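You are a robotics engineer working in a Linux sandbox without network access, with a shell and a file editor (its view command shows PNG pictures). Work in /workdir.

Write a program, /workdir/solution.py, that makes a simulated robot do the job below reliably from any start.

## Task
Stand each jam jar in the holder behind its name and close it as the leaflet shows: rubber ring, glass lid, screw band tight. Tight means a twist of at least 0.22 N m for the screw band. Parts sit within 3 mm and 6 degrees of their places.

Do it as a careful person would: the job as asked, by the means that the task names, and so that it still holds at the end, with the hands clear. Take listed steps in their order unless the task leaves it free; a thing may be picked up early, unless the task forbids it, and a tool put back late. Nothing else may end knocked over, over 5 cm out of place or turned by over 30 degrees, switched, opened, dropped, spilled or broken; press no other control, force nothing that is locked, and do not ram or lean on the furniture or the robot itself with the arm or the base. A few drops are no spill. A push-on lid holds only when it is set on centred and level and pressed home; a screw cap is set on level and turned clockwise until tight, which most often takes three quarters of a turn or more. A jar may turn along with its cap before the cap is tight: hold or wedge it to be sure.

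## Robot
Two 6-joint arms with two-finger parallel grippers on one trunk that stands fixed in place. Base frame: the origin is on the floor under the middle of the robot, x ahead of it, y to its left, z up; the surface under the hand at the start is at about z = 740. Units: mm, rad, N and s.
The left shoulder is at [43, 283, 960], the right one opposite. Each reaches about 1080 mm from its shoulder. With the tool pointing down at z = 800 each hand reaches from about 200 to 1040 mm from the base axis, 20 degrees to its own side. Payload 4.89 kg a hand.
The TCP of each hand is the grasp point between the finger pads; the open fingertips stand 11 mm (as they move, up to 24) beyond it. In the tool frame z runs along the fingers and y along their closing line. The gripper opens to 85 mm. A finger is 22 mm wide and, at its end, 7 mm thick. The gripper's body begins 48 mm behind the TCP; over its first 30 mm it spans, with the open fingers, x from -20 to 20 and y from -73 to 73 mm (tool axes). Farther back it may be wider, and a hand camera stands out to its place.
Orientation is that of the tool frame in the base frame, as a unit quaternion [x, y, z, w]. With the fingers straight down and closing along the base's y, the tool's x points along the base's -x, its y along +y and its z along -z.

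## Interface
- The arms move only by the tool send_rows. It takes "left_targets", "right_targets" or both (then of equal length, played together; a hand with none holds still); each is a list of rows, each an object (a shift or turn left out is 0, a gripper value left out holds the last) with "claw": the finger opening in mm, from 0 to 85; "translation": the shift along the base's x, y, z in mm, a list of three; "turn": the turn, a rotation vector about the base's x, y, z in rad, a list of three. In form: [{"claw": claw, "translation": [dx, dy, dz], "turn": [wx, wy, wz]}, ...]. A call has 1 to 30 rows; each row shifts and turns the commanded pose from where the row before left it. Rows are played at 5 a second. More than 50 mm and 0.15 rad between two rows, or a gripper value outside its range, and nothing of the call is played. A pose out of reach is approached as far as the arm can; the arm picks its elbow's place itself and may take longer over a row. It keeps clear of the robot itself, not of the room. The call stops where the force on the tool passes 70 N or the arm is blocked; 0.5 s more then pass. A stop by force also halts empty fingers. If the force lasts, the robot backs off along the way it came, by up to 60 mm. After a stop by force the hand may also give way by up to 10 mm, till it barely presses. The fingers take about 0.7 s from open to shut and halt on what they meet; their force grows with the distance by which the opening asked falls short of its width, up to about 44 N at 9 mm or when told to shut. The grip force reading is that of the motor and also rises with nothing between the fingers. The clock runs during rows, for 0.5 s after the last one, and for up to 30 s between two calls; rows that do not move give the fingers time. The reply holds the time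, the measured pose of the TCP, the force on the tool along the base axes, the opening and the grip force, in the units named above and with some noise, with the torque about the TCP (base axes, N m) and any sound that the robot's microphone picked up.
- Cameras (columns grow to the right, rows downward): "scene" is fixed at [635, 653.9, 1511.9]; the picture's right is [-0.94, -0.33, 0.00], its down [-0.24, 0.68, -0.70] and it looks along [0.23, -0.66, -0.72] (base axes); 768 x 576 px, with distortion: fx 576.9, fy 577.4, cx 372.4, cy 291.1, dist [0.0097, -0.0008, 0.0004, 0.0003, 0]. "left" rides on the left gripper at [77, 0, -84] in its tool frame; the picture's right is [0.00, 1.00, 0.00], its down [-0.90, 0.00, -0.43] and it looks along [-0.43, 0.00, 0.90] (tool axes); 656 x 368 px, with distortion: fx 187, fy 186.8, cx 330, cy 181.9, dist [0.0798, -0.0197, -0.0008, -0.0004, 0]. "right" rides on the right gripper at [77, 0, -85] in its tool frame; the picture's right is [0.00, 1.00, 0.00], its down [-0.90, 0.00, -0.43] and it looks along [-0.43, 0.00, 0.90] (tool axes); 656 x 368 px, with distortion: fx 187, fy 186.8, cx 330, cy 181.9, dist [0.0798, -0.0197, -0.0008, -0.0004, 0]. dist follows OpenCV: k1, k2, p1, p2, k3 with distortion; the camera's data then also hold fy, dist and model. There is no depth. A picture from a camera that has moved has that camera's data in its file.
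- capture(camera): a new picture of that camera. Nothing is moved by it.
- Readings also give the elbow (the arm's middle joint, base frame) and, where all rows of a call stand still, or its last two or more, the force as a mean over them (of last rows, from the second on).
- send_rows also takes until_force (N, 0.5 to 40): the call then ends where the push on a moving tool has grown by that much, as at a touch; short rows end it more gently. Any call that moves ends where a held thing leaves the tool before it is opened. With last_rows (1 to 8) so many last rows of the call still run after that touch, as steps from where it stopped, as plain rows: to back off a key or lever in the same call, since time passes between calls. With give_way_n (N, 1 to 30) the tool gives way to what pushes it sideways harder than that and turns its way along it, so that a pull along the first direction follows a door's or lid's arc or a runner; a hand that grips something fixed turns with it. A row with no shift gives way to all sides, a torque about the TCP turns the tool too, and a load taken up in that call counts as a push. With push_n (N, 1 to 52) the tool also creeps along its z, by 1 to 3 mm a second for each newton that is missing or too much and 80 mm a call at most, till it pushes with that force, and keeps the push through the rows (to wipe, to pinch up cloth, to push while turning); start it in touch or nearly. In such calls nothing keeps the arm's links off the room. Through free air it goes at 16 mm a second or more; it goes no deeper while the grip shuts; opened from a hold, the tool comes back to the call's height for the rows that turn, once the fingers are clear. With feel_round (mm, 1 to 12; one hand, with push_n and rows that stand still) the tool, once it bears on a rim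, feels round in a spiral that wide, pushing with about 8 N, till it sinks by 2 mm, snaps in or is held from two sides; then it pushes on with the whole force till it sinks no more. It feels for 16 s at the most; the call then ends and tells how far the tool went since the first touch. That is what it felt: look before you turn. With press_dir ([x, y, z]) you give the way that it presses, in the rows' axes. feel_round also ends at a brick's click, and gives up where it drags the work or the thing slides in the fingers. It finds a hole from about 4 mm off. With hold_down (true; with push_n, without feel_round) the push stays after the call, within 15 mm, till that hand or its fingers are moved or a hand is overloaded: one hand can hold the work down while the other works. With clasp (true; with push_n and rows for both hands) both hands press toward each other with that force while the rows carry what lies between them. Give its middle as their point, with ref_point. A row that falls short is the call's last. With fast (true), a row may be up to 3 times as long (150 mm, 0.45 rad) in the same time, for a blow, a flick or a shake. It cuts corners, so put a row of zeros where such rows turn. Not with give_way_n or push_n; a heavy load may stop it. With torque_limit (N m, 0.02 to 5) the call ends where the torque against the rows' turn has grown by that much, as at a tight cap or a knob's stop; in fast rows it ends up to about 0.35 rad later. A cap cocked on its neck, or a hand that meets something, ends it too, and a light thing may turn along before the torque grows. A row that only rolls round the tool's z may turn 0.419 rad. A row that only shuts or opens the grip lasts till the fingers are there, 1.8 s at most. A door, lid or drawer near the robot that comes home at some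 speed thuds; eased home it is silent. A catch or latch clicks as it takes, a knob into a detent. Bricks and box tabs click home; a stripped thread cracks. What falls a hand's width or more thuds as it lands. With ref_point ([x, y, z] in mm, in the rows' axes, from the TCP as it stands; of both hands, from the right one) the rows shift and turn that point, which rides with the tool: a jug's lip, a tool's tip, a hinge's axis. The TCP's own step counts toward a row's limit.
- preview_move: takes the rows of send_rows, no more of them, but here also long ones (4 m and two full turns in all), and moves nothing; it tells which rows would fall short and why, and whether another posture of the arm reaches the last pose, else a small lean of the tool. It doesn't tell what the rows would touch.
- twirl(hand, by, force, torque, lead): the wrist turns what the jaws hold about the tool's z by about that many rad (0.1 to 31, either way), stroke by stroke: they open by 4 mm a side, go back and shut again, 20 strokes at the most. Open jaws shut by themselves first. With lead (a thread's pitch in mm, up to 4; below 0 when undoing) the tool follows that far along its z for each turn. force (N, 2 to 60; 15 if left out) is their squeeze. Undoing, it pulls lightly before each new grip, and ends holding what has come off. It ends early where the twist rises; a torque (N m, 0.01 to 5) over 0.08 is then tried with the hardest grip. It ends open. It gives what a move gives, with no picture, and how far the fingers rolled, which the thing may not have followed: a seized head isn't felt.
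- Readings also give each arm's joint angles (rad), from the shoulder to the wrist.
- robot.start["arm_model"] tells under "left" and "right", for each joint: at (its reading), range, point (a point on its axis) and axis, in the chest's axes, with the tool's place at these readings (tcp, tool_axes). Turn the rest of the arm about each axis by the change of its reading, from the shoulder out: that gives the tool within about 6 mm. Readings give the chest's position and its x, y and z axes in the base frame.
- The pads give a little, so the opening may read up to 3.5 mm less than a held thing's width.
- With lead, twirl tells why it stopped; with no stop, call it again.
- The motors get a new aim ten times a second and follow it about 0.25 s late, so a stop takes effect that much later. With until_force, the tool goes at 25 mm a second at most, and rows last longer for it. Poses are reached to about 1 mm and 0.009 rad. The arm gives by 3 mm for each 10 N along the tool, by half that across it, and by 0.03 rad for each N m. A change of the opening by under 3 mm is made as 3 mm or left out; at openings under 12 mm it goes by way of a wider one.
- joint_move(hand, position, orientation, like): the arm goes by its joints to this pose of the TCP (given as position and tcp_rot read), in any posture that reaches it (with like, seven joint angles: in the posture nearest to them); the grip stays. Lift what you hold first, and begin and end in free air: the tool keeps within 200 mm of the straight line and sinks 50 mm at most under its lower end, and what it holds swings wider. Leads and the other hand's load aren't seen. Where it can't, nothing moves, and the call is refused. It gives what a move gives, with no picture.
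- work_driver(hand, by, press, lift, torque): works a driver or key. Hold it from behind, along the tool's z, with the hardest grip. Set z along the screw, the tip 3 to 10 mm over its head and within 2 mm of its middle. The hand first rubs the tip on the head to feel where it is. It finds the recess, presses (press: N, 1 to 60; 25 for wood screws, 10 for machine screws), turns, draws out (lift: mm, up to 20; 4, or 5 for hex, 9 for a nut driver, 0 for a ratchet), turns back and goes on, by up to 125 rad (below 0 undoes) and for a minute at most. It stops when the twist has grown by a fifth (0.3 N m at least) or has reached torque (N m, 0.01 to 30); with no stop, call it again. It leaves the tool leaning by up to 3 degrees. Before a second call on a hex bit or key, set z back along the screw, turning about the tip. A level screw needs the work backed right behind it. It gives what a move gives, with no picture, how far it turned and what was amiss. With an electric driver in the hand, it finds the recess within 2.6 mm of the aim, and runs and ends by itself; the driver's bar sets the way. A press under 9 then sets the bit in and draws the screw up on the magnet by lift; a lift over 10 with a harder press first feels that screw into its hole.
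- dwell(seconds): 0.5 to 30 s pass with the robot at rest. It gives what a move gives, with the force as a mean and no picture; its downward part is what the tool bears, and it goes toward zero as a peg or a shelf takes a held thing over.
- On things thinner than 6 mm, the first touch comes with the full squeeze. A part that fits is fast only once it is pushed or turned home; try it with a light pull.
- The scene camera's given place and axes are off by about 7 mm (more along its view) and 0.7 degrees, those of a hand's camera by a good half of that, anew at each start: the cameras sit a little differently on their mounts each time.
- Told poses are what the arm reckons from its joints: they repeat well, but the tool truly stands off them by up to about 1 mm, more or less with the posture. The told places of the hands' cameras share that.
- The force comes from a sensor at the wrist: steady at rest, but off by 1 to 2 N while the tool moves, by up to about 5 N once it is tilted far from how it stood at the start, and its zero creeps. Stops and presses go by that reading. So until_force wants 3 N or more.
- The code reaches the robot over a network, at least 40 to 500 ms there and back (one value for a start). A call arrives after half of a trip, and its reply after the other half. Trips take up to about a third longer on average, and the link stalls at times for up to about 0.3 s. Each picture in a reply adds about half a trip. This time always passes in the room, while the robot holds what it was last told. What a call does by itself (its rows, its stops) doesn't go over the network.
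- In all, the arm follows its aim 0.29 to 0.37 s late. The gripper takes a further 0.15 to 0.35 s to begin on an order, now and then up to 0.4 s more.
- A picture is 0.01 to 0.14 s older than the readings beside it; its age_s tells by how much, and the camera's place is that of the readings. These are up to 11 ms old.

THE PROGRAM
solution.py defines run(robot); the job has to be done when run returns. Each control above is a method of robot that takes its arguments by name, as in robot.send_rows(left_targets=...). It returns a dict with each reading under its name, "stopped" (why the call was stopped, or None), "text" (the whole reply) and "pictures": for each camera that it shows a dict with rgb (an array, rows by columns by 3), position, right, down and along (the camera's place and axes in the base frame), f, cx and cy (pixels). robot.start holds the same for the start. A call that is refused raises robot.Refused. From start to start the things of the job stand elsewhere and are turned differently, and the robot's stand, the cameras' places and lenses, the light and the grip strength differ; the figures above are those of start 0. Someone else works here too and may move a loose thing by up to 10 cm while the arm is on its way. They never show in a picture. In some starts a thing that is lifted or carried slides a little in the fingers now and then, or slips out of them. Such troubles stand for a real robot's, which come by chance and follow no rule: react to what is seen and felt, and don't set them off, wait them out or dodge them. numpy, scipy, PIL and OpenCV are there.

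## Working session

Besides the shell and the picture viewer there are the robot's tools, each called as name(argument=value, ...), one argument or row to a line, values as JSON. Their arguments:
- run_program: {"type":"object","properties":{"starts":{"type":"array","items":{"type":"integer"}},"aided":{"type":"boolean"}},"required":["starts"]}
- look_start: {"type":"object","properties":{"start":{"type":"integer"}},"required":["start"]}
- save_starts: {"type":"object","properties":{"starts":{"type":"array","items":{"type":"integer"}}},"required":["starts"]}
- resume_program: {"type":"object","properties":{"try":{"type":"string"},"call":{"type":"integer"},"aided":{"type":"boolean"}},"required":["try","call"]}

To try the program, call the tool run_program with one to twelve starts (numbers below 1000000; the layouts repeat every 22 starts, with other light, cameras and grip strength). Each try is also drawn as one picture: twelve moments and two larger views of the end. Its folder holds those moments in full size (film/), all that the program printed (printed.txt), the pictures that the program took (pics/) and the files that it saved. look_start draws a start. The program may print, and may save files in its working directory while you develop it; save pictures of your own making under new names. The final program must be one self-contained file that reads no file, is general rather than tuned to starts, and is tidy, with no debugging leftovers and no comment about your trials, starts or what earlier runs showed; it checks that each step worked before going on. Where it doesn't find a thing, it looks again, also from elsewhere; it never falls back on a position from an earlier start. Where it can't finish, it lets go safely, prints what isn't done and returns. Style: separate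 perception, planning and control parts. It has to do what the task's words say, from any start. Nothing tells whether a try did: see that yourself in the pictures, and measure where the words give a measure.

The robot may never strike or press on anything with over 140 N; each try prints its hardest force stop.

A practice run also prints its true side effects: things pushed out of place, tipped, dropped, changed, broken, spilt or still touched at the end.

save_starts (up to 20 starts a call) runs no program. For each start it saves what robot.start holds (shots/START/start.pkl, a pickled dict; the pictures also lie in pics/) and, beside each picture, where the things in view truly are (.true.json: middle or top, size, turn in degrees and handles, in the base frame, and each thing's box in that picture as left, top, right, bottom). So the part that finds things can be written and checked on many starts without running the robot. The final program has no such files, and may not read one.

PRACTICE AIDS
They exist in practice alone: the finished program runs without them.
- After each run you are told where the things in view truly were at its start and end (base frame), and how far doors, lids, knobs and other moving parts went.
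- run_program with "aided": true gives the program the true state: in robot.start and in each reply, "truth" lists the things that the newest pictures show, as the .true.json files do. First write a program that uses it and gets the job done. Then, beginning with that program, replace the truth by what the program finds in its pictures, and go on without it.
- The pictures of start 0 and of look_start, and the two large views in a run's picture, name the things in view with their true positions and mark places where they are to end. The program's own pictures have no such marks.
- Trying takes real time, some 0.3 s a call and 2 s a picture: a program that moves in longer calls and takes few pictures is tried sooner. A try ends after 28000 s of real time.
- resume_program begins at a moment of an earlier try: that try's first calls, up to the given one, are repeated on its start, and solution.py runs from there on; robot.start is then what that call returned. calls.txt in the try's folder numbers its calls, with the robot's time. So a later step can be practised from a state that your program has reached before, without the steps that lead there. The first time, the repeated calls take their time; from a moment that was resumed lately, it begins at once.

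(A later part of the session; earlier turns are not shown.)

```bash
cd /workdir; cat src/00_head.py src/10_camera.py src/20_holder.py
```

```text
"""Stand four jam jars in their holder and close each with its ring, lid and band.

The holder is drawn towards the robot, where both hands reach all pockets from straight above,
is filled in the leaflet's order, and is pushed back to its place.
Lengths are in mm, angles in rad, forces in N, all in the robot's base frame.
"""
import itertools
import math
from collections import Counter
from dataclasses import dataclass, replace
from functools import cached_property

import cv2
import numpy as np
from scipy.optimize import least_squares, linear_sum_assignment
from scipy.spatial.transform import Rotation

# The table and the set
TABLE = 740.0
WORK_AREA = ((570, -660), (1130, 660))
MAT_TOP, MAT_SIZE = TABLE + 12, (185.5, 309.5)
HOLDER_TOP, HOLDER_SIZE, HOLDER_CORNER = TABLE + 30, (179.6, 169.6), 16.0
POCKETS = ((-30.0, -41.0), (-30.0, 41.0), (50.0, -41.0), (50.0, 41.0))
POCKET_WIDTH = 50.0
LABEL_SIZE, LABEL_OFFSET = (17.0, 62.3), 39.0
JAR_WIDTH, JAM_LEVEL, JAR_LIP = 48.0, 52.4, 62.3
LID_PLUG = 12.7         # radius of what goes into the jar's mouth
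BAND_TOP = 825.0
FLAVOURS = {"apricot": (0.51, -0.63), "strawberry": (0.75, -0.06),  # logs of red and blue over green
            "gooseberry": (-0.10, -0.63), "plum": (0.25, 0.13)}
GLASS = (-0.09, -0.11)
REFLECTION = (0.13, -0.04)      # the lamp's tint against the glass, and each jam's direction from it
JAM_HUES = {"apricot": -0.77, "strawberry": 0.08, "gooseberry": -1.8, "plum": 0.87}
RING_WALL = 7.0         # between the fingers, with one of them inside the ring

# The robot
SIDES = {"left": 1, "right": -1}
SHOULDER = (60.0, 420.0, 960.0)
ARM_SPAN, ARM_OFFSET, WRIST_LINK, HAND_LENGTH = 809.0, 134.0, 100.0, 242.0
FINGER_WIDTH, CAMERA_OFFSET, FULLY_OPEN = 22.0, 77.0, 85.0
GAMMA = 2.2             # of the cameras' pictures

# The way of working
WORK_X = 685.0          # where the holder's middle stands while it is filled
CLEAR = BAND_TOP + 12   # nothing on the table reaches this height
STROKE = 2.0            # the wrist turns this far either way
TWIST = 0.35            # N m to which a band is tightened
SLIDE = 1.8             # mm a row: pushed faster, the holder judders on the table
TRIES = 8


# ================================================================ perception

def fingertip(opening):
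    """How far the fingertips stand beyond the TCP at this opening."""
    return math.sqrt(57.0 ** 2 - (opening / 2 - 5.5) ** 2) - 32.6


def resample(image, pixels):
    flat = np.asarray(pixels, np.float32).reshape(-1, pixels.shape[-2], 2)
    out = cv2.remap(image, flat[..., 0], flat[..., 1], cv2.INTER_CUBIC, borderMode=cv2.BORDER_REPLICATE)
    return out.reshape(pixels.shape[:-1] + image.shape[2:])


class View:
    """A picture with its camera's pose. A hand camera is placed from the tool's pose and its mount."""

    def __init__(self, picture, tool=None, mount=None):
        self.tool = tool
        self.rgb = picture["rgb"].astype(np.float32)
        self.focal = np.array([picture["f"], picture.get("fy", picture["f"])])
        self.middle = np.array([picture["cx"], picture["cy"]])
        self.dist = picture.get("dist", np.zeros(5))
        self.told = np.array([picture[k] for k in ("right", "down", "along")], float).T
        self.axes, self.origin = self.told, np.array(picture["position"], float)
        if tool is not None:
            given = np.r_[np.zeros(3), (self.origin - tool.position) @ self.told]
            self.seat(given if mount is None else mount)

    def seat(self, mount):
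        """Apply a mount: the camera's turn and its place from the TCP, both in its told axes."""
        self.mount = np.array(mount)
        self.axes = self.told @ Rotation.from_rotvec(mount[:3]).as_matrix()
        self.origin = self.tool.position + self.told @ mount[3:]

    def project(self, points):
        q = (np.asarray(points, float) - self.origin) @ self.axes
        depth = np.maximum(q[..., 2], 1e-3)
        x, y = q[..., 0] / depth, q[..., 1] / depth
        r2 = np.minimum(x * x + y * y, 3.5)
        k1, k2, p1, p2, k3 = self.dist
        g = 1 + r2 * (k1 + r2 * (k2 + r2 * k3))
        lens = np.stack([x * g + 2 * p1 * x * y + p2 * (r2 + 2 * x * x),
                         y * g + p1 * (r2 + 2 * y * y) + 2 * p2 * x * y], -1)
        return np.clip(lens * self.focal + self.middle, -1e4, 1e4)

    def sample(self, pixels):
        return np.clip(resample(self.rgb, pixels), 0, 255)

    @cached_property
    def edges(self):
        return np.dstack(edge_field(self.rgb, 1.0, 0.4))

    def colours(self, points):
        return self.sample(self.project(points))

    def sees(self, points):
        """Which points lie inside the picture and are not behind the gripper."""
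        uv = self.project(points)
        rows, cols = self.rgb.shape[:2]
        seen = (uv > 4).all(-1) & (uv[..., 0] < cols - 5) & (uv[..., 1] < rows - 5)
        if self.tool is None:
            return seen
        eye = self.tool.local(self.origin)
        ray = self.tool.local(points) - eye
        half, tip = self.tool.opening / 2, fingertip(self.tool.opening)
        for plane in (12.0, 0.0, -12.0):
            along = (plane - eye[0]) / np.minimum(ray[..., 0], -1e-6)
            side, back = np.abs(eye[1] + along * ray[..., 1]), tip - eye[2] - along * ray[..., 2]
            inner = half - 2 - np.maximum(back - 36, 0) * max(half - 10, 0) / 34
            outer = np.where(back > 33, 85, half + 11 + 0.3 * back)
            seen &= ~((along < 1) & (((back > -2.5) & (side > inner) & (side < outer)) | (back > 68)))
        return seen

    def plan(self, low, high, height, step):
        """The level plane at this height as a map (rows along x), its points and its valid part."""
        x, y = np.meshgrid(np.arange(low[0], high[0], step), np.arange(low[1], high[1], step),
                           indexing="ij")
        points = np.stack([x, y, np.full(x.shape, float(height))], -1)
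        return self.colours(points), points, self.sees(points)


class Tool:
    """Pose and opening of a gripper."""

    def __init__(self, position, rotation, opening):
        self.position, self.rotation, self.opening = np.array(position, float), rotation, opening

    def local(self, points):
        return (np.asarray(points, float) - self.position) @ self.rotation.as_matrix()


def turned(points, yaw):
    """Points turned about the vertical."""
    c, s = math.cos(yaw), math.sin(yaw)
    return np.asarray(points, float) @ np.array([[c, s, 0], [-s, c, 0], [0, 0, 1]])


def up(height):
    return np.array([0.0, 0.0, height])


def distance(a, b):
    """Distance as seen from above."""
    return math.hypot(a[0] - b[0], a[1] - b[1])


def wrap(angle, period=2 * math.pi):
    return (angle + period / 2) % period - period / 2


class Outline:
    """Edges of a thing: points, tangents, and the side (1 left, -1 right, 0 either) that is bright."""

    def __init__(self, points, tangents, bright=0):
        self.points, self.tangents = np.asarray(points, float), np.asarray(tangents, float)
        self.bright = np.zeros(len(self.points)) + bright

    def __add__(self, other):
        return Outline(np.vstack([self.points, other.points]),
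                       np.vstack([self.tangents, other.tangents]), np.r_[self.bright, other.bright])

    def only(self, keep):
        return Outline(self.points[keep], self.tangents[keep], self.bright[keep])

    def at(self, position, yaw=0.0):
        return Outline(turned(self.points, yaw) + position, turned(self.tangents, yaw), self.bright)

    def tilted(self, about_x, about_y):
        turn = Rotation.from_rotvec(np.radians([about_x, about_y, 0]))
        return Outline(turn.apply(self.points), turn.apply(self.tangents), self.bright)

    @staticmethod
    def circle(radius, height=0.0, bright=0):
        a = np.linspace(0, 2 * math.pi, int(4 * radius), endpoint=False)
        return Outline(np.c_[radius * np.cos(a), radius * np.sin(a), 0 * a + height],
                       np.c_[-np.sin(a), np.cos(a), 0 * a], bright)

    @staticmethod
    def line(start, end):
        start, end = np.array(start, float), np.array(end, float)
        length = np.linalg.norm(end - start)
        points = np.linspace(start, end, int(length / 1.5) + 1)
        return Outline(points, np.tile((end - start) / length, (len(points), 1)))

    @staticmethod
    def rectangle(middle, size, corner, bright=0, height=0.0):
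        points, tangents = [], []
        for k in range(4):
            out, run = size[k % 2] / 2, size[1 - k % 2] / 2 - corner
            along = np.linspace(-run, run, int(run) + 1)
            side = np.c_[0 * along + out, along, 0 * along + height]
            points.append(turned(side, k * math.pi / 2) + [middle[0], middle[1], 0])
            tangents.append(turned(np.tile([0, 1, 0], (len(along), 1)), k * math.pi / 2))
        return Outline(np.vstack(points), np.vstack(tangents), bright)


def trace(view, outline, reach):
    """Look across each outline point, so many pixels either way, for the picture's edge.

    Returns the edge pixels, the unit normals in the picture, and weights (0 where none is found).
    """
    uv = view.project(outline.points)
    along = view.project(outline.points + 0.5 * outline.tangents) - uv
    along /= np.linalg.norm(along, axis=1, keepdims=True) + 1e-9
    normal = np.c_[along[:, 1], -along[:, 0]]
    steps = np.arange(-reach - 1, reach + 1.01, 0.25)
    line = uv[:, None] + steps[None, :, None] * normal[:, None]
    profile = sum(view.sample(line + k * along[:, None]) for k in (-1, 0, 1)) / 3
    index, steps = np.arange(len(uv)), steps[4:-4]

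    def crests(values):
        """The steepness along each profile where it peaks, and the exact place of the peak."""
        slope = values[:, 6:] - values[:, :-6]
        size = np.linalg.norm(slope, axis=2) * (slope.sum(2) * outline.bright[:, None] >= 0)
        before, top, after = size[:, :-2], size[:, 1:-1], size[:, 2:]
        place = steps + 0.125 * (before - after) / np.minimum(before - 2 * top + after, -1e-6)
        return top * ((top >= before) & (top > after)), place

    height, place = crests(profile)
    best = np.argmax(height * np.exp(-(steps / (1.2 * reach)) ** 2), axis=1)
    shift, contrast = place[index, best], height[index, best] / (profile.mean((1, 2)) + 30)
    height, place = crests(255 * (profile / 255) ** GAMMA)    # in linear light, blur does not shift an edge
    height *= np.abs(place - shift[:, None]) < 1
    shift = np.where(height.any(1), place[index, height.argmax(1)], shift)
    found = (contrast > 0.06) & view.sees(outline.points)
    weight = np.sqrt(np.minimum(contrast / 0.4, 1)) * found
    return uv + np.where(found, shift, 0)[:, None] * normal, normal, weight


def misfit(view, points, edges):
    pixels, normal, weight = edges
    return ((view.project(points) - pixels) * normal).sum(1) * weight


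def fit(view, shape, pose, reaches=(4, 2, 1.5)):
    """Refine pose so that the outline shape(pose) lies on the picture's edges.

    Returns the pose and the share of the outline's points that have an edge on them.
    """
    pose = np.array(pose, float)
    for reach in reaches:
        edges = trace(view, shape(pose), reach)
        if np.count_nonzero(edges[2]) < 12:
            return pose, 0.0
        step = least_squares(lambda d: np.r_[misfit(view, shape(pose + d).points, edges), 0.02 * d],
                             np.zeros(len(pose)), loss="cauchy", f_scale=reach / 4, max_nfev=15)
        pose = pose + step.x
    points = shape(pose).points
    close = (edges[2] > 0) & (np.abs(misfit(view, points, edges)) < 0.7 * edges[2])
    return pose, close.sum() / max(view.sees(points).sum(), 0.5 * len(points))


def edge_field(image, valid, blur=0.7):
    """Direction of the edges in a map, as a doubled angle, with a length of at most 1."""
    smooth = cv2.GaussianBlur(image, (0, 0), blur)
    gx, gy = np.gradient(smooth, axis=0), np.gradient(smooth, axis=1)
    floor = (0.05 * (smooth.mean(2) + 30)) ** 2
    scale = valid / ((gx * gx + gy * gy).sum(2) + floor)
    return [cv2.GaussianBlur((part.sum(2) * scale).astype(np.float32), (0, 0), blur)
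            for part in (gx * gx - gy * gy, 2 * gx * gy)]


def match(field, outline, step):
    """For each cell of a map, how well a level outline laid there agrees with the edges."""
    cells = np.round(outline.points[:, :2] / step).astype(int)
    half = np.abs(cells).max()
    tx, ty = outline.tangents[:, 0], outline.tangents[:, 1]
    score = 0
    for part, value in zip(field, (ty * ty - tx * tx, -2 * tx * ty)):
        kernel = np.zeros((2 * half + 1, 2 * half + 1), np.float32)
        np.add.at(kernel, tuple((cells + half).T), value / len(cells))
        score = score + cv2.filter2D(part, -1, kernel, borderType=cv2.BORDER_CONSTANT)
    return score


def agreement(view, outline, shifts=np.zeros((1, 3))):
    """For each of these small shifts, how well the outline agrees with the picture's edges."""
    outline = outline.only(view.sees(outline.points))
    if len(outline.points) < 12:
        return np.zeros(len(shifts))
    du, dv = (view.project(outline.points + 0.5 * outline.tangents) - view.project(outline.points)).T
    wanted = np.c_[du * du - dv * dv, -2 * du * dv] / (du * du + dv * dv + 1e-9)[:, None]
    return (resample(view.edges, view.project(outline.points + shifts[:, None])) * wanted).sum(2).mean(1)


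def grid(xs=(0,), ys=(0,), zs=(0,)):
    return np.stack(np.meshgrid(xs, ys, zs), -1).reshape(-1, 3).astype(float)


def peaks(score, points, least, apart):
    """The points at which a score map peaks, best first."""
    top = (score >= cv2.dilate(score, np.ones((apart, apart), np.uint8))) & (score > least)
    return points[top][np.argsort(-score[top])]


@dataclass
class Holder:
    """Pose of the holder: its x axis runs from the front row of pockets to the back row."""
    x: float
    y: float
    yaw: float

    def point(self, ahead, left, height=HOLDER_TOP):
        return turned([ahead, left, height], self.yaw) + [self.x, self.y, 0]

    def pocket(self, index, height=HOLDER_TOP):
        return self.point(*POCKETS[index], height)


def holder_outline(filled=()):
    """Name labels and the rims of the empty pockets."""
    outline = Outline.rectangle((0, 0), HOLDER_SIZE, HOLDER_CORNER)
    for index, (ahead, left) in enumerate(POCKETS):
        outline += Outline.rectangle((ahead - LABEL_OFFSET, left), LABEL_SIZE, 2, -1)
        if index not in filled:
            outline += Outline.rectangle((ahead, left), (POCKET_WIDTH, POCKET_WIDTH), 2, -1)
    return outline


def holder_shape(view, holder, filled):
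    """The holder's outline, less what its jars hide, as a function of (x, y, 100 * yaw[, rise])."""
    outline = holder_outline(filled)
    placed = outline.at([holder.x, holder.y, HOLDER_TOP], holder.yaw).points
    clear = np.ones(len(placed), bool)
    for index in filled:
        for height in np.linspace(HOLDER_TOP, BAND_TOP + 4, 6):
            part = (height - HOLDER_TOP) / (view.origin[2] - HOLDER_TOP)
            ray = turned(placed + part * (view.origin - placed) - holder.pocket(index), -holder.yaw)
            clear &= np.abs(ray[:, :2]).max(1) > JAR_WIDTH / 2 + 3
    outline = outline.only(clear)
    return lambda pose: outline.at([pose[0], pose[1], HOLDER_TOP + sum(pose[3:])], pose[2] / 100)


def refine_holder(view, holder, filled, rough=False):
    """A rough fit also frees the height, which takes up most of a camera's mount error."""
    start = [holder.x, holder.y, 100 * holder.yaw] + [0.0] * rough
    pose, share = fit(view, holder_shape(view, holder, filled), start,
                      (5, 4, 2, 1.5) if rough else (3, 2, 1.5))
    return Holder(pose[0], pose[1], pose[2] / 100), share


def align_holder(view, holder):
    """The empty holder's pose (x, y, 100 * yaw, rise) for a camera that may be off by a centimetre or two."""
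    steps = np.arange(-18, 18.1, 1.5)
    shifts = grid(steps, steps, np.arange(-20, 20.1, 4))
    outline = holder_outline().at(holder.point(0, 0), holder.yaw).only(slice(None, None, 4))
    dx, dy, rise = shifts[agreement(view, outline, shifts).argmax()]
    start = [holder.x + dx, holder.y + dy, 100 * holder.yaw, rise]
    return fit(view, holder_shape(view, holder, ()), start, (5, 4, 3, 2, 1.5))[0]


def find_holder(view, filled=()):
    """The holder anywhere in the picture, or None."""
    step = 2.5
    image, points, valid = view.plan(*WORK_AREA, HOLDER_TOP, step)
    field, outline, found = edge_field(image, valid), holder_outline(filled), []
    for yaw in np.radians(np.arange(-75, 76, 3)):
        score = match(field, outline.at([0, 0, 0], yaw), step)
        found += [(score.max(), Holder(*points.reshape(-1, 3)[score.argmax(), :2], yaw))]
    found.sort(key=lambda item: -item[0])
    holder, share = max((refine_holder(view, guess, filled, True) for _, guess in found[:3]),
                        key=lambda item: item[1])
    return holder if share > 0.5 else None


def calibrate(views, holder):
    """The mount error of a hand camera, from pictures of the holder at several turns of the wrist.

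    Returns it with the holder's pose and the worst share of matching edges among the pictures.
    """
    poses, shape = [align_holder(view, holder) for view in views], holder_shape(views[0], holder, ())
    prior, scale = views[0].mount, np.r_[np.full(3, 0.01), np.ones(3)]

    def residuals(state, traced):
        for view in views:
            view.seat(prior + state[3:] * scale)
        return [misfit(view, shape(state[:3]).points, edges) for view, edges in zip(views, traced)]

    state = np.r_[np.mean(poses, 0)[:3], np.zeros(6)]
    for reach in (2.5, 2, 1.5):
        traced = [trace(view, shape(pose), reach) for view, pose in zip(views, poses)]
        state = least_squares(lambda s: np.concatenate(residuals(s, traced) + [0.05 * s[3:]]), state,
                              loss="soft_l1" if reach > 2 else "cauchy", f_scale=reach / 4).x
        errors = residuals(state, traced)
        poses = [state[:3]] * len(views)
    share = min(np.mean(np.abs(error[edges[2] > 0]) < 0.7) if edges[2].any() else 0.0
                for error, edges in zip(errors, traced))
    return views[0].mount, Holder(state[0], state[1], state[2] / 100), share


def find_mat(view, sign):
    """Place and turn (x, y, yaw) of the parts' mat on this side, or None."""
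    step = 4.0
    image, points, valid = view.plan(*WORK_AREA, MAT_TOP, step)
    field, top = edge_field(image, valid), Outline.rectangle((0, 0), MAT_SIZE, 10, -1)
    beside = sign * points[..., 1] > 100
    score, yaw = max(((match(field, top.at([0, 0, 0], yaw), step) * beside, yaw)
                      for yaw in np.radians(np.arange(-30, 31, 2))), key=lambda item: item[0].max())
    middle = points.reshape(-1, 3)[score.argmax()]
    sight = turned(view.origin - middle, -yaw) - top.points
    near = np.cross(sight, top.tangents)[:, 2] > 0
    outline = top.only(~near) + top.only(near).at(up(TABLE - MAT_TOP))
    pose, share = fit(view, lambda p: outline.at([p[0], p[1], MAT_TOP + p[3]], p[2] / 100),
                      [middle[0], middle[1], 100 * yaw, 0], (8, 5, 3, 2))
    return np.array([pose[0], pose[1], pose[2] / 100]) if share > 0.45 else None
```

```bash
cd /workdir; cat src/30_parts.py src/40_held.py
```

```text
@dataclass(frozen=True)
class Kind:
    """A kind of part. Heights count from its underside (a lid's: of its disc)."""
    name: str
    side: str       # the hand on whose side it is laid out
    radius: float   # of its top face
    hole: float
    height: float   # of its top face
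    width: float    # between the fingers
    pinch: float    # height of the fingertips when they take it
    rests: tuple    # heights on which it may lie, the usual one first
    seat: float     # height at which it belongs in the holder


JAR = Kind("jar", "left", 21.15, 13.55, 60.0, 48.0, 27.0, (MAT_TOP, TABLE), MAT_TOP)
RING = Kind("rubber ring", "left", 21.1, 16.6, 4.0, 42.2, -6.5,
            (MAT_TOP + 8, MAT_TOP, TABLE, HOLDER_TOP), JAR.seat + 60)
LID = Kind("glass lid", "right", 20.9, 0.0, 7.5, 42.2, 1.5,
           (MAT_TOP, MAT_TOP + 6, TABLE + 6, HOLDER_TOP + 6), JAR.seat + 64)
BAND = Kind("screw band", "right", 23.55, 14.95, 20.7, 49.5, 5.0, (MAT_TOP, TABLE, HOLDER_TOP), JAR.seat + 53)
KINDS = (JAR, RING, LID, BAND)


@dataclass
class Part:
    kind: Kind
    position: np.ndarray
    share: float = 1.0
    yaw: float = 0.0
    slope: float = 0.0      # of a leaning ring, which rises in the direction of its yaw
    jam: np.ndarray = None  # tint of a jar's jam

    @property
    def on_holder(self):
        return self.position[2] >= HOLDER_TOP


@dataclass
class Hold:
    """A part in the fingers: its underside from the TCP, and the hand's lean with which it is level."""
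    kind: Kind
    offset: np.ndarray
    lean: float
    width: float


def facing(eye, radius, height):
    """The near and the far arc of a circle, as seen from the eye."""
    circle = Outline.circle(radius, height)
    near = circle.points[:, :2] @ eye[:2] > radius ** 2
    return circle.only(near), circle.only(~near)


def floor_arc(eye, radius, low, high):
    """What shows of a hole's lower edge through its upper one."""
    circle = Outline.circle(radius, low)
    through = circle.points + (eye - circle.points) * (high - low) / (eye[2] - low)
    return circle.only(np.hypot(through[:, 0], through[:, 1]) < radius)


def mouth_outline(eye):
    """The edge of the jam in a jar, and the mouth's lip where it shows apart from that or hides it."""
    lip = Outline.circle(JAR.hole, JAR_LIP)
    behind = lip.points + (lip.points - eye) * (JAR_LIP - JAM_LEVEL) / (eye[2] - JAR_LIP)
    gap = np.hypot(behind[:, 0], behind[:, 1]) - JAR.hole
    return floor_arc(eye, JAR.hole, JAM_LEVEL, JAR_LIP) + lip.only((gap < 0) | (gap > 2.5))


def top_face(kind):
    outline = Outline.circle(kind.radius, kind.height)
    return outline + Outline.circle(kind.hole, kind.height) if kind.hole else outline


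def part_outline(kind, eye, held=False):
    """The edges that a part shows to an eye, whose place is given from the part's underside."""
    if kind is JAR:
        return Outline.circle(kind.radius, kind.height) + mouth_outline(eye) + facing(eye, 20.6, 48)[0]
    if not held:
        return top_face(kind)
    if kind is LID:
        return top_face(kind) + Outline.circle(kind.width / 2) + facing(eye, LID_PLUG, 0)[1]
    return (facing(eye, kind.radius, kind.height)[1] + facing(eye, kind.width / 2, 0)[0]
            + facing(eye, kind.hole, kind.height)[0]
            + floor_arc(eye, kind.hole, 0 if kind is RING else kind.height - 8, kind.height))


def ring_colour(view, position, radius, height):
    return np.median(view.colours(Outline.circle(radius, height).points + position), axis=0) + 1


def looks_like(view, kind, position):
    """Whether the colours of the top face and of its middle are those of this kind."""
    red, green, blue = face = ring_colour(view, position, 19.0, kind.height)
    core = ring_colour(view, position, 6.0, kind.height - 4)
    if kind is RING:
        return red > 1.35 * green and core[0] < 1.25 * core[1]
    if kind is BAND:
        brass = red > 215 or blue < 0.85 * green < 0.95 * red < 1.55 * green
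        return brass and (core[0] < 0.8 * red or core[2] > 1.4 * blue)
    glass = face.min() > 215 or (red < 1.08 * green and blue > 0.75 * green)
    plain = np.ptp(core / face) < 0.22 * np.max(core / face) and core.sum() > 0.8 * face.sum()
    return glass and (plain or kind is JAR)


def measure(view, kind, position, spread):
    """The part that lies within about spread of this position, at the same height."""
    outline = part_outline(kind, view.origin - position).at(position)
    steps = np.linspace(-spread, spread, 15)
    shifts = grid(steps, steps)
    start = shifts[agreement(view, outline, shifts).argmax()]
    shift, share = fit(view, lambda pose: outline.at([*pose, 0]), start[:2], (2, 1.5))
    return Part(kind, position + [*shift, 0], share)


def measure_leaning(view, position):
    """The ring near this position, whichever way it leans."""
    def shape(pose):
        outline = part_outline(RING, view.origin - position, True).tilted(*pose[3:])
        return outline.at(position + pose[:3])

    shifts, fits = grid(np.arange(-15, 15.1, 1.5), np.arange(-15, 15.1, 1.5)), []
    for direction in np.radians(np.arange(0, 360, 45)):
        tilt = turned([16, 0, 0], direction)[:2]
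        shift = shifts[agreement(view, shape(np.r_[0, 0, 0, tilt]), shifts).argmax()]
        fits.append(fit(view, shape, np.r_[shift, tilt], (3, 2, 1.5)))
    pose, share = max(fits, key=lambda item: item[1] - 0.003 * np.linalg.norm(item[0][2:]))
    return Part(RING, position + pose[:3], share, math.atan2(pose[3], -pose[4]),
                math.radians(math.hypot(*pose[3:])))


def find_parts(view, kind, rests):
    """All parts of this kind that the picture shows on these heights, the clearest first."""
    step, found = 1.5, []
    low = np.maximum(WORK_AREA[0], view.origin[:2] - [200, 300])
    high = np.minimum(WORK_AREA[1], view.origin[:2] + [300, 300])
    for rest in rests:
        image, points, valid = view.plan(low, high, rest + kind.height, step)
        score = match(edge_field(image, valid), top_face(kind), step)
        for peak in peaks(score, points, 0.2, 15)[:10]:
            part = measure(view, kind, peak - up(kind.height), 6 if kind is JAR else 2)
            least = {JAR: 0.55, RING: 0.4}.get(kind, 0.7) if rest == kind.rests[0] else 0.68
            if part.share > least and looks_like(view, kind, part.position):
                found.append(part)
    found.sort(key=lambda part: -part.share - 0.15 * (part.position[2] == kind.rests[0]))
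    return [part for index, part in enumerate(found)
            if all(distance(part.position, other.position) > 30 for other in found[:index])]


def jar_body(eye):
    """The level edges on the faces that a square jar turns to the eye, and its upright outer edges."""
    lines = []
    for quarter in range(4):
        yaw = quarter * math.pi / 2
        ahead, beside = turned(eye, -yaw)[:2]
        if ahead > 34:
            lines += [Outline.line((24, -16, z), (24, 16, z)).at([0, 0, 0], yaw) for z in (3.5, 9, 20, 39.5)]
        else:
            lines.append(Outline.line((23, -16, 44), (23, 16, 44)).at([0, 0, 0], yaw))
    return sum(lines[1:], lines[0])


def jar_yaw(view, position):
    """The turn of a standing jar, up to quarter turns."""
    yaws = np.radians(np.arange(-45, 45, 2.0))
    scores = [agreement(view, jar_body(turned(view.origin - position, -yaw)).at(position, yaw),
                        grid((-0.7, 0, 0.7))).max() for yaw in yaws]
    return float(yaws[np.argmax(scores)])


def measure_closely(view, part):
    """A part's place and what it rests on, from a picture taken just above it; None if it has gone."""
    kind, options = part.kind, []
    for rest in (rest for rest in kind.rests if (rest >= HOLDER_TOP) == part.on_holder):
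        sight = part.position + up(kind.height) - view.origin
        guess = part.position + sight * (rest - part.position[2]) / sight[2]
        options.append(measure(view, kind, guess, 6))
    best = max(options, key=lambda option: option.share)
    outline = part_outline(kind, view.origin - best.position)
    free, _ = fit(view, outline.at, best.position, (2, 1.5))
    seen, part = part, min(options, key=lambda option: abs(option.position[2] - free[2])
                           - 2 * (option.position[2] == kind.rests[0]))
    if kind is RING and part.share < 0.8 and not part.on_holder:
        leaning = measure_leaning(view, seen.position)
        if (leaning.share > max(part.share + 0.1, 0.65) and (leaning.slope > 0.15 or part.share < 0.6)
                and TABLE - 3 < leaning.position[2] < MAT_TOP + 14):
            return leaning
    if part.share < 0.6 or not looks_like(view, kind, part.position):
        return None
    if kind is JAR:
        part.yaw, part.jam = jar_yaw(view, part.position), jam_in_mouth(view, part.position)
    return part


def measure_nearby(view, part):
    """The same for a part that lies some centimetres from where it was expected."""
    near = [other for other in find_parts(view, part.kind, part.kind.rests)
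            if distance(other.position, part.position) < 35 and other.on_holder == part.on_holder]
    return measure_closely(view, near[0]) if near else None


def measure_hold(view, hold):
    """How the part sits in the fingers now, or None if the picture does not show it there."""
    yaw, tcp = yaw_of(view.tool.rotation), view.tool.position
    outline = part_outline(hold.kind, turned(view.origin - tcp, -yaw) - hold.offset, True)

    def shape(pose):
        return outline.tilted(0, sum(pose[3:])).at(hold.offset + pose[:3]).at(tcp, yaw)

    shifts = grid(np.arange(-9.0, 9.1), (0,), np.arange(-10.0, 3.1))
    starts = []
    for pitch in (0, -6, 6, -12, 12, -20, 20):
        score = agreement(view, shape([0, 0, 0, pitch]), turned(shifts, yaw))
        starts.append((score.max(), [*shifts[score.argmax()], pitch]))
    pose, share = max((fit(view, shape, start, (3, 2, 1.5)) for start in (np.zeros(3), starts[0][1][:3])),
                      key=lambda item: item[1] - 0.01 * np.linalg.norm(item[0]))
    tilted, tilted_share = fit(view, shape, max(starts, key=lambda item: item[0])[1], (2, 1.5))
    if abs(tilted[3]) > 3 and tilted_share > share + 0.05:
        pose, share = tilted, tilted_share
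    if share < 0.6:
        return None
    pitch = math.radians(sum(pose[3:]))
    offset = Rotation.from_euler("y", -pitch).apply(hold.offset + pose[:3])
    return Hold(hold.kind, offset, hold.lean + pitch, hold.width)


def tint(colours):
    red, green, blue = np.median(np.reshape(colours, (-1, 3)), axis=0) + 4
    return np.log([red / green, blue / green])


def read_names(view, holder):
    """The flavour that each pocket's label stands for, by the labels' colours."""
    patch = grid((-7, -6, 6, 7), np.arange(-28.0, 29.0))
    tints = [tint(view.colours(turned(patch, holder.yaw) + holder.point(ahead - LABEL_OFFSET, left)))
             for ahead, left in POCKETS]
    cost = [[np.sum((seen - known) ** 2) for known in FLAVOURS.values()] for seen in tints]
    return [list(FLAVOURS)[index] for index in linear_sum_assignment(cost)[1]]


def jam_tint(view, colours, position):
    """The tint of jam against that of its jar's rim, which takes out the camera's colour cast."""
    return tint(colours) - tint(view.colours(Outline.circle(18.5, JAR.height).points + position))


def jam_in_mouth(view, position):
    """The tint of the jam in a standing jar, where it reflects least."""
    points = grid(np.arange(-11, 11.1), np.arange(-11, 11.1), (JAM_LEVEL,))
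    eye = view.origin - position
    through = points + (eye - points) * (JAR_LIP - JAM_LEVEL) / (eye[2] - JAM_LEVEL)
    shown = (np.hypot(*points.T[:2]) < 11) & (np.hypot(*through.T[:2]) < 11.5)
    colours = view.colours(points[shown] + position)
    return jam_tint(view, colours[colours[:, 1] <= np.percentile(colours[:, 1], 25)], position)


def read_jar(view, hold, earlier):
    """The flavour of the jar in the fingers, and whether its label faces the camera.

    The jam's tint behind the glass is taken together with the one that was seen earlier in the mouth.
    """
    yaw = yaw_of(view.tool.rotation)
    position = view.tool.position + turned(hold.offset, yaw)
    jam, label = (view.colours(turned(grid((-JAR_WIDTH / 2,), np.arange(-13.0, 13.5), heights), yaw) + position)
                  for heights in (np.arange(42.0, 46.5), np.arange(23.0, 37.0)))
    red, blue = (jam_tint(view, jam, position) + earlier) / 2 - REFLECTION
    flavour = min(JAM_HUES, key=lambda name: abs(wrap(math.atan2(blue, red) - JAM_HUES[name])))
    return flavour, bool(np.percentile(label[:, 2], 70) > 1.8 * np.median(jam[:, 2]) + 11)


def find_mouth(view, middle, bare):
    """The open jar straight below the camera. The edge of its mouth is that of the lip or of the jam."""
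    def shape(pose):
        outline = Outline.circle(JAR.hole, pose[2], -1)
        if bare:
            outline += Outline.circle(JAR.radius, JAR.height)
        return outline.at([middle[0] + pose[0], middle[1] + pose[1], JAR.seat])

    shifts, fits = grid(np.arange(-3, 3.1, 0.5), np.arange(-3, 3.1, 0.5)), []
    for height in (JAM_LEVEL, JAR_LIP):
        start = shifts[agreement(view, shape([0, 0, height]), shifts).argmax()] + up(height)
        fits.append(fit(view, shape, start, (2, 1.5)))
    pose, share = max(fits, key=lambda item: item[1])
    return Part(JAR, np.r_[middle + pose[:2], JAR.seat], share)


def measure_seated(view, kind, middle):
    """The lid or band on the jar straight below the camera; a band may not be screwed down yet."""
    rises = np.arange(-1.25, 5.5 if kind is BAND else 0.5, 1.25)
    return max((measure(view, kind, np.r_[middle, kind.seat + rise], 3) for rise in rises),
               key=lambda part: part.share)


def ring_offset(view, middle):
    """How far the ring on a jar lies from the jar's middle."""
    rough = measure(view, RING, np.r_[middle, RING.seat], 12)
    return measure(view, RING, rough.position, 2).position[:2] - middle


def has_ring(view, middle, lidded, expected):
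    """Whether rubber shows on a jar's rim; through a lid it shows darker and redder than the lip.

    A rim that is white with glare tells nothing against what is expected.
    """
    height = LID.seat + 6 if lidded else RING.seat + RING.height
    rim, lip = (view.colours(Outline.circle(radius, height).points + [*middle, 0]) + 4 for radius in (19, 14.5))
    redness = rim[:, 0] / rim[:, 1]
    if lidded:
        shows = (np.median(rim[:, 1]) < 0.93 * np.median(lip[:, 1])
                 or np.median(redness) > 1.04 * np.median(lip[:, 0] / lip[:, 1]))
    else:
        shows = np.percentile(redness, 88 if expected else 50) > 1.3
    return bool(shows or (expected and np.median(rim.min(1)) > 220))


def read_pocket(view, middle, stack, flavour):
    """The parts in a pocket that should hold this stack, and the middle of the top one; None if unclear."""
    core = tint(view.colours(Outline.circle(6.0).points + [*middle, RING.seat]))
    lidded = bool(np.linalg.norm(core - GLASS) < np.linalg.norm(core - FLAVOURS[flavour]))
    kinds = [LID] * lidded + [BAND] * (BAND in stack or (lidded and LID in stack))
    top = max((measure_seated(view, kind, middle) for kind in kinds), key=lambda part: part.share, default=None)
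    if top is None or (stack[-1] in (JAR, RING) and top.share < 0.7):
        lidded, top = False, find_mouth(view, middle, not has_ring(view, middle, False, RING in stack))
    if top.share < 0.55 or distance(top.position, middle) > 4:
        return None
    middle = top.position[:2]
    ringed = RING in stack if top.kind is BAND else has_ring(view, middle, lidded, RING in stack)
    return [JAR] + [RING] * ringed + [LID] * lidded + [BAND] * (top.kind is BAND), middle


def pocket_is_empty(view, holder, index):
    rim = Outline.rectangle((0, 0), (POCKET_WIDTH, POCKET_WIDTH), 2, -1).at(holder.pocket(index), holder.yaw)
    return fit(view, lambda shift: rim.at([*shift, 0]), (0, 0), (2, 1.5))[1] > 0.7
```

```bash
cd /workdir; cat src/50_plan.py src/60_arm.py
```

```text
# ================================================================== planning

def hand_rotation(yaw=0.0, lean=0.0):
    """Fingers down and closing along y, leaned outwards about that line, then turned by yaw."""
    return Rotation.from_euler("ZY", [yaw, math.pi - lean])


def yaw_of(rotation):
    closing = rotation.apply([0, 1, 0])
    return math.atan2(-closing[0], closing[1])


def straight_rows(shift, start, end, step):
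    """Rows for a straight move that starts and ends softly and never winds the wrist past its back."""
    yaws = yaw_of(start), yaw_of(end)
    first, last = (Rotation.from_euler("z", -yaw) * r for yaw, r in zip(yaws, (start, end)))
    tilt, sweep = (last * first.inv()).as_rotvec(), yaws[1] - yaws[0]
    count = math.ceil(max(np.linalg.norm(shift) / step, (np.linalg.norm(tilt) + abs(sweep)) / 0.14, 1))
    marks = np.r_[0, (np.arange(count) + 0.5) / count, 1] if count > 1 else np.array([0.0, 1.0])
    poses = [Rotation.from_euler("z", yaws[0] + mark * sweep) * Rotation.from_rotvec(mark * tilt) * first
             for mark in marks]
    return [{"translation": (shift * part).tolist(), "turn": (after * before.inv()).as_rotvec().tolist()}
            for part, before, after in zip(np.diff(marks), poses, poses[1:])]


def in_reach(side, position, rotation):
    """Whether the arm gets there with its elbow still a little bent."""
    sign = SIDES[side]
    z = rotation.apply([0, 0, 1])
    wrist = np.asarray(position) - HAND_LENGTH * z - [SHOULDER[0], sign * SHOULDER[1], SHOULDER[2]]
    swing = math.atan2(wrist[1], wrist[0]) + sign * math.asin(ARM_OFFSET / math.hypot(*wrist[:2]))
    across = np.array([-math.sin(swing), math.cos(swing), 0])
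    link = np.cross(z, across)
    span = wrist - WRIST_LINK * link / np.linalg.norm(link)
    return np.linalg.norm(span - across * (span @ across)) < ARM_SPAN


def least_lean(side, positions, yaw=0.0, most=40):
    """The smallest lean with which all these positions are in reach, or None."""
    for degrees in range(most + 1):
        rotation = hand_rotation(yaw, math.radians(degrees))
        if all(in_reach(side, position, rotation) for position in positions):
            return math.radians(degrees)
    return None


def tip_drop(opening, lean=0.0):
    """How far the lowest corner of a finger lies below the TCP."""
    return fingertip(opening) * math.cos(lean) + FINGER_WIDTH / 2 * abs(math.sin(lean))


def reachable(side, position, rotation):
    """This position, or the nearest one towards the shoulder that the arm reaches."""
    position = np.array(position, float)
    inwards = np.array([SHOULDER[0], SIDES[side] * SHOULDER[1], position[2]]) - position
    while not in_reach(side, position, rotation):
        position += 0.005 * inwards
    return position


def box_distance(points, size, corner=0.0):
    """Distance of points from a rounded rectangle about the origin, below 0 inside it."""
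    beyond = np.abs(np.asarray(points)[..., :2]) - (np.array(size) / 2 - corner)
    return np.linalg.norm(np.maximum(beyond, 0), axis=-1) + np.minimum(beyond.max(-1), 0) - corner


@dataclass
class Grasp:
    position: np.ndarray
    yaw: float
    lean: float
    opening: float
    width: float
    merit: float


def rim_of(part):
    """Points round the top of a part, as an obstacle."""
    return Outline.circle(0.55 * part.kind.width, part.kind.height).points + part.position


def room_for_hand(tips, yaw, opening, obstacles):
    """The least sideways gap between the obstacles' top edges and a hand with its fingertips here."""
    points = turned(obstacles[obstacles[:, 2] > tips[2]] - tips, -yaw)
    flare = np.maximum(points[:, 2] - 33, 0)
    size = np.minimum(np.c_[FINGER_WIDTH + flare / 2, opening + 22 + 1.3 * flare], [40, 146])
    return box_distance(points, size).min(initial=99)


def plan_grasps(side, part, obstacles):
    """The ways to take a part, best first: within reach, upright, with room for the fingers.

    A ring that is off its peg leaves no room for the fingers below it, and is taken by its wall,
    where that is highest.
    """
    kind, grasps, usual = part.kind, [], part.position[2] == part.kind.rests[0]
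    yaws = part.yaw + np.radians([0, 90, -90] if kind is JAR else range(-90, 91, 15))
    pinch = kind.pinch if usual else max(kind.pinch, 0.3)
    if kind is RING and not usual:
        width, ways = RING_WALL, [(-kind.hole, 24), (kind.hole, 24)]
    else:
        width, ways = kind.width, [(0, kind.width + 14), (0, kind.width + 8)]
    for yaw, (aside, opening) in itertools.product(yaws[np.abs(yaws) < STROKE + 0.3], ways):
        rise = part.slope * aside * math.sin(part.yaw - yaw)
        tips = part.position[2] + pinch + rise
        tcp = np.r_[part.position[:2], tips + fingertip(width)] + turned([0, aside, 0], yaw)
        lean = least_lean(side, [tcp, tcp + up(CLEAR - min(tips, part.position[2]))], yaw, 25)
        if lean is None:
            continue
        room = room_for_hand(np.r_[tcp[:2], tips], yaw, opening, obstacles)
        tcp[2] = tips + tip_drop(width, lean)
        tcp -= turned([(tcp[2] - part.position[2] - kind.height * 0.6) * math.tan(lean), 0, 0], yaw)
        merit = min(room, 8) + 0.3 * (opening - width) - 20 * lean - abs(yaw) + 3 * rise
        grasps.append(Grasp(tcp, yaw, lean, opening, width, merit))
    return sorted(grasps, key=lambda grasp: -grasp.merit)


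def plan_sweep(holder):
    """Lanes (start, end, turn of the hand) between and round the jars, then round the holder's foot."""
    lanes = []
    for tips, lefts, aheads in ((HOLDER_TOP + 2, (0, -79, 79), (10, -68, 88)),
                                (MAT_TOP + 3, (-99, 99), (-104, 104))):
        height = tips + fingertip(0)
        lanes += [(holder.point(-105, y, height), holder.point(105, y, height), math.pi / 2) for y in lefts]
        lanes += [(holder.point(x, -100, height), holder.point(x, 100, height), 0.0) for x in aheads]
    return lanes


def slide_clearance(start, end, mats):
    """The least gap between the holder and the mats on a straight slide between poses (x, y, yaw)."""
    corners = grid((-0.5, 0.5), (-0.5, 0.5))
    rounded = corners * [HOLDER_SIZE[0] - 2 * HOLDER_CORNER, HOLDER_SIZE[1] - 2 * HOLDER_CORNER, 0]
    gap = 99.0
    for (x, y, yaw), (mat_x, mat_y, mat_yaw) in itertools.product(np.linspace(start, end, 16), mats):
        apart = np.array([x - mat_x, y - mat_y, 0])
        own = box_distance(turned(turned(rounded, yaw) + apart, -mat_yaw), MAT_SIZE, 8) - HOLDER_CORNER
        other = box_distance(turned(turned(corners * [*MAT_SIZE, 0], mat_yaw) - apart, -yaw),
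                             HOLDER_SIZE, HOLDER_CORNER) + 3
        gap = min(gap, own.min(), other.min())
    return gap


def plan_draw(holder, mats):
    """Two poses by which the holder comes to the work place: a small step aside, then straight."""
    def merit(path):
        aside, end = path
        return min(slide_clearance(aside, end, mats), 9) - 0.04 * abs(end[1]) - 0.1 * abs(aside[1] - holder.y)

    return max(((np.array([holder.x, holder.y + step, holder.yaw]), np.array([WORK_X, y, holder.yaw]))
                for step in range(-12, 13, 3) for y in range(-60, 61, 15)), key=merit)


def plan_return(holder, home, mats):
    """The next push towards home: its direction against the holder's axis, and the pose it ends in."""
    here = np.array([holder.x, holder.y, holder.yaw])

    def push_from(start):
        options = []
        for short, step in itertools.product((0, 10, 20), range(-16, 17, 4)):
            end = np.array([home.x - short, home.y + step, holder.yaw + np.clip(home.yaw - holder.yaw, -0.5, 0.5)])
            heading = math.atan2(end[1] - start[1], max(end[0] - start[0], 1))
            slant = max(abs(heading - start[2]), abs(heading - end[2]))
            options.append((min(slide_clearance(start, end, mats), 8) - 0.15 * math.hypot(short, step)
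                            - 100 * max(slant - 0.25, 0), end))
        return max(options, key=lambda option: option[0])

    merit, end = push_from(here)
    if merit < 0:
        starts = [here + [0, step, 0] for step in range(-180, 181, 15) if step]
        starts = [start for start in starts if slide_clearance(here, start, mats) > 2]
        merits = [push_from(start)[0] - 0.01 * distance(start, here) for start in starts]
        if starts and max(merits) > merit + 3:
            start = starts[int(np.argmax(merits))]
            return math.copysign(math.pi / 2, start[1] - here[1]), start
    return 0.0, end


# =================================================================== control

class Setback(Exception):
    """A step did not work out; it may be tried again."""


class Arm:
    """One arm with its gripper and camera, moved by absolute poses."""

    def __init__(self, robot, side):
        self.robot, self.side, self.sign = robot, side, SIDES[side]
        self.mount = self.hold = None
        self.tare = 0.0     # the upward force that the wrist reads in free air
        self.read(robot.start)
        self.resync()

    def read(self, reply):
        self.position = np.array(reply[self.side + "_position"], float)
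        self.rotation = Rotation.from_quat(reply[self.side + "_tcp_rot"])
        self.opening = reply[self.side + "_grip_width"]
        self.squeeze = reply[self.side + "_finger_force"]
        self.support = reply[self.side + "_wrist_force"][2]

    def resync(self):
        self.aim, self.aim_rotation = self.position, self.rotation

    @property
    def yaw(self):
        return yaw_of(self.aim_rotation)

    @property
    def underside(self):
        """Where the held part is."""
        return self.position + turned(self.hold.offset, self.yaw)

    @property
    def overhang(self):
        """How far fingers and held part reach below the TCP."""
        return max(fingertip(self.opening) + 3, -self.hold.offset[2] if self.hold else 0)

    def play(self, rows, **options):
        """Send rows; returns why they were stopped, or None."""
        for first in range(0, len(rows), 30):
            try:
                reply = self.robot.send_rows(**{self.side + "_targets": rows[first:first + 30]}, **options)
            except self.robot.Refused as refusal:
                raise Setback(f"a move was refused ({refusal})") from None
            self.read(reply)
            if reply["stopped"]:
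                break
        return reply["stopped"]

    def travel(self, position=None, rotation=None, opening=None, step=45.0, **options):
        """Go in a straight line, starting and ending softly; returns why it was stopped, or None."""
        position = self.aim if position is None else np.array(position, float)
        rotation = self.aim_rotation if rotation is None else rotation
        rows = straight_rows(position - self.aim, self.aim_rotation, rotation, step)
        if opening is not None:
            rows[0]["claw"] = float(opening)
        stopped = self.play(rows + [{"translation": [0, 0, 0]}], **options)
        miss = (self.rotation * rotation.inv()).as_rotvec()
        if stopped or np.linalg.norm(self.position - position) > 3 or np.linalg.norm(miss) > 0.03:
            self.resync()
        else:
            self.aim = position + 0.3 * (self.position - position)
            self.aim_rotation = Rotation.from_rotvec(0.5 * miss) * rotation
        return stopped

    def move(self, position=None, rotation=None, opening=None, step=45.0):
        """A move through free air, which has to arrive."""
        goal = self.aim if position is None else position
        stopped = self.travel(position, rotation, opening, step)
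        if (self.hold and self.still_holds()) if stopped else np.linalg.norm(self.position - goal) > 3:
            stopped = self.travel(goal, rotation, opening, step)
        if stopped or np.linalg.norm(self.position - goal) > 6:
            raise Setback(f"the {self.side} hand did not arrive ({stopped or 'it fell short'})")
        self.tare = self.support

    def rise(self):
        """Go straight up until all is clear below."""
        if self.position[2] < CLEAR + self.overhang - 5:
            self.move(np.r_[self.aim[:2], CLEAR + self.overhang], step=25.0)

    def go(self, position, rotation, opening=None):
        """Reach a pose over everything that stands on the table."""
        step = 30.0 if self.hold else 45.0
        self.rise()
        if position[2] < CLEAR + self.overhang - 12:
            self.move(np.r_[position[:2], CLEAR + self.overhang], rotation, opening, step)
            step = 20.0
        self.move(position, rotation, opening, step)

    def park(self):
        place = [560.0, self.sign * 400.0, 950.0]
        if distance(self.position, place) > 20:
            self.go(place, hand_rotation())

    def settle(self, position, rotation, tolerance=0.3, tries=8):
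        """Repeat a short move until the hand's reading is sideways within the tolerance."""
        for attempt in range(tries):
            self.move(position + up(0.5 * (attempt % 2)), rotation, step=12.0)
            askew = (self.rotation * rotation.inv()).magnitude()
            if distance(self.position, position) < tolerance * (1 + attempt / tries) and askew < 0.008:
                return

    def feel(self, position, force=5.0, step=5.0):
        """Move until something is touched; tells whether it was."""
        return bool(self.travel(position, step=step, until_force=force))

    def pushing(self, force):
        return {"push_n": max(force + self.tare, 1.0), "press_dir": [0, 0, -1]}

    def press(self, force, seconds=1.0, **options):
        """Creep straight down, pushing with this force at most."""
        self.play([{"translation": [0, 0, 0]}] * round(5 * seconds), **self.pushing(force), **options)
        self.resync()

    def sink(self, force, floor):
        """Creep down until the hand rests on something, or the TCP has passed the floor's height."""
        for _ in range(10):
            before = self.position[2]
            self.press(force, 1.2)
            if before - self.position[2] < 0.5 or self.position[2] < floor:
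                return

    def screw(self, angle, push, twist):
        """Turn what the fingers grip about its axis, pushing down; tells whether the twist stopped it."""
        count = math.ceil(abs(angle) / 0.135)
        rows = [{"turn": [0, 0, angle / count]}] * count
        axis = turned(self.hold.offset, self.yaw) if self.hold else np.zeros(3)
        stopped = self.play(rows, **self.pushing(push), torque_limit=twist, ref_point=axis.tolist())
        self.resync()
        return "torque" in (stopped or "")

    def grip(self, opening):
        self.play([{"claw": float(min(opening, FULLY_OPEN))}] * 2)

    def pinch_lightly(self, width):
        """Shut the fingers until they just touch, so that rubber keeps its shape."""
        aim = width - 0.4
        for _ in range(30):
            self.grip(aim)
            if 0.35 <= self.squeeze <= 0.85:
                return
            aim += -0.15 if self.squeeze < 0.35 else 0.15
            self.grip(width + 5)
        raise Setback("the fingers found no light grip")

    def release(self, width):
        self.hold = None
        self.grip(width + 11)

    def look(self):
        picture = self.robot.capture(camera=self.side)["pictures"][self.side]
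        return View(picture, Tool(self.position, self.rotation, self.opening), self.mount)

    def still_holds(self, view=None):
        """Whether the part is still in the fingers; notes how it sits there now."""
        if self.opening < self.hold.width - 4:
            return False
        seen = measure_hold(view or self.look(), self.hold)
        self.hold = seen or self.hold
        return seen is not None or self.hold.kind is not RING

    def check_hold(self, view=None):
        if not self.still_holds(view):
            raise Setback(f"a {self.hold.kind.name} slipped out of the fingers")

    def rests_between(self, low, high):
        """Whether the held part's underside is between these heights; it may have slid in the fingers."""
        return low < self.underside[2] < high or (self.still_holds() and low < self.underside[2] < high)

    def hover(self, underside, yaw):
        """Bring the held part level to this place, from above."""
        position, rotation = underside - turned(self.hold.offset, yaw), hand_rotation(yaw, self.hold.lean)
        self.move(np.r_[position[:2], max(self.aim[2], position[2])], rotation, step=30.0)
        self.settle(position, rotation)
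```

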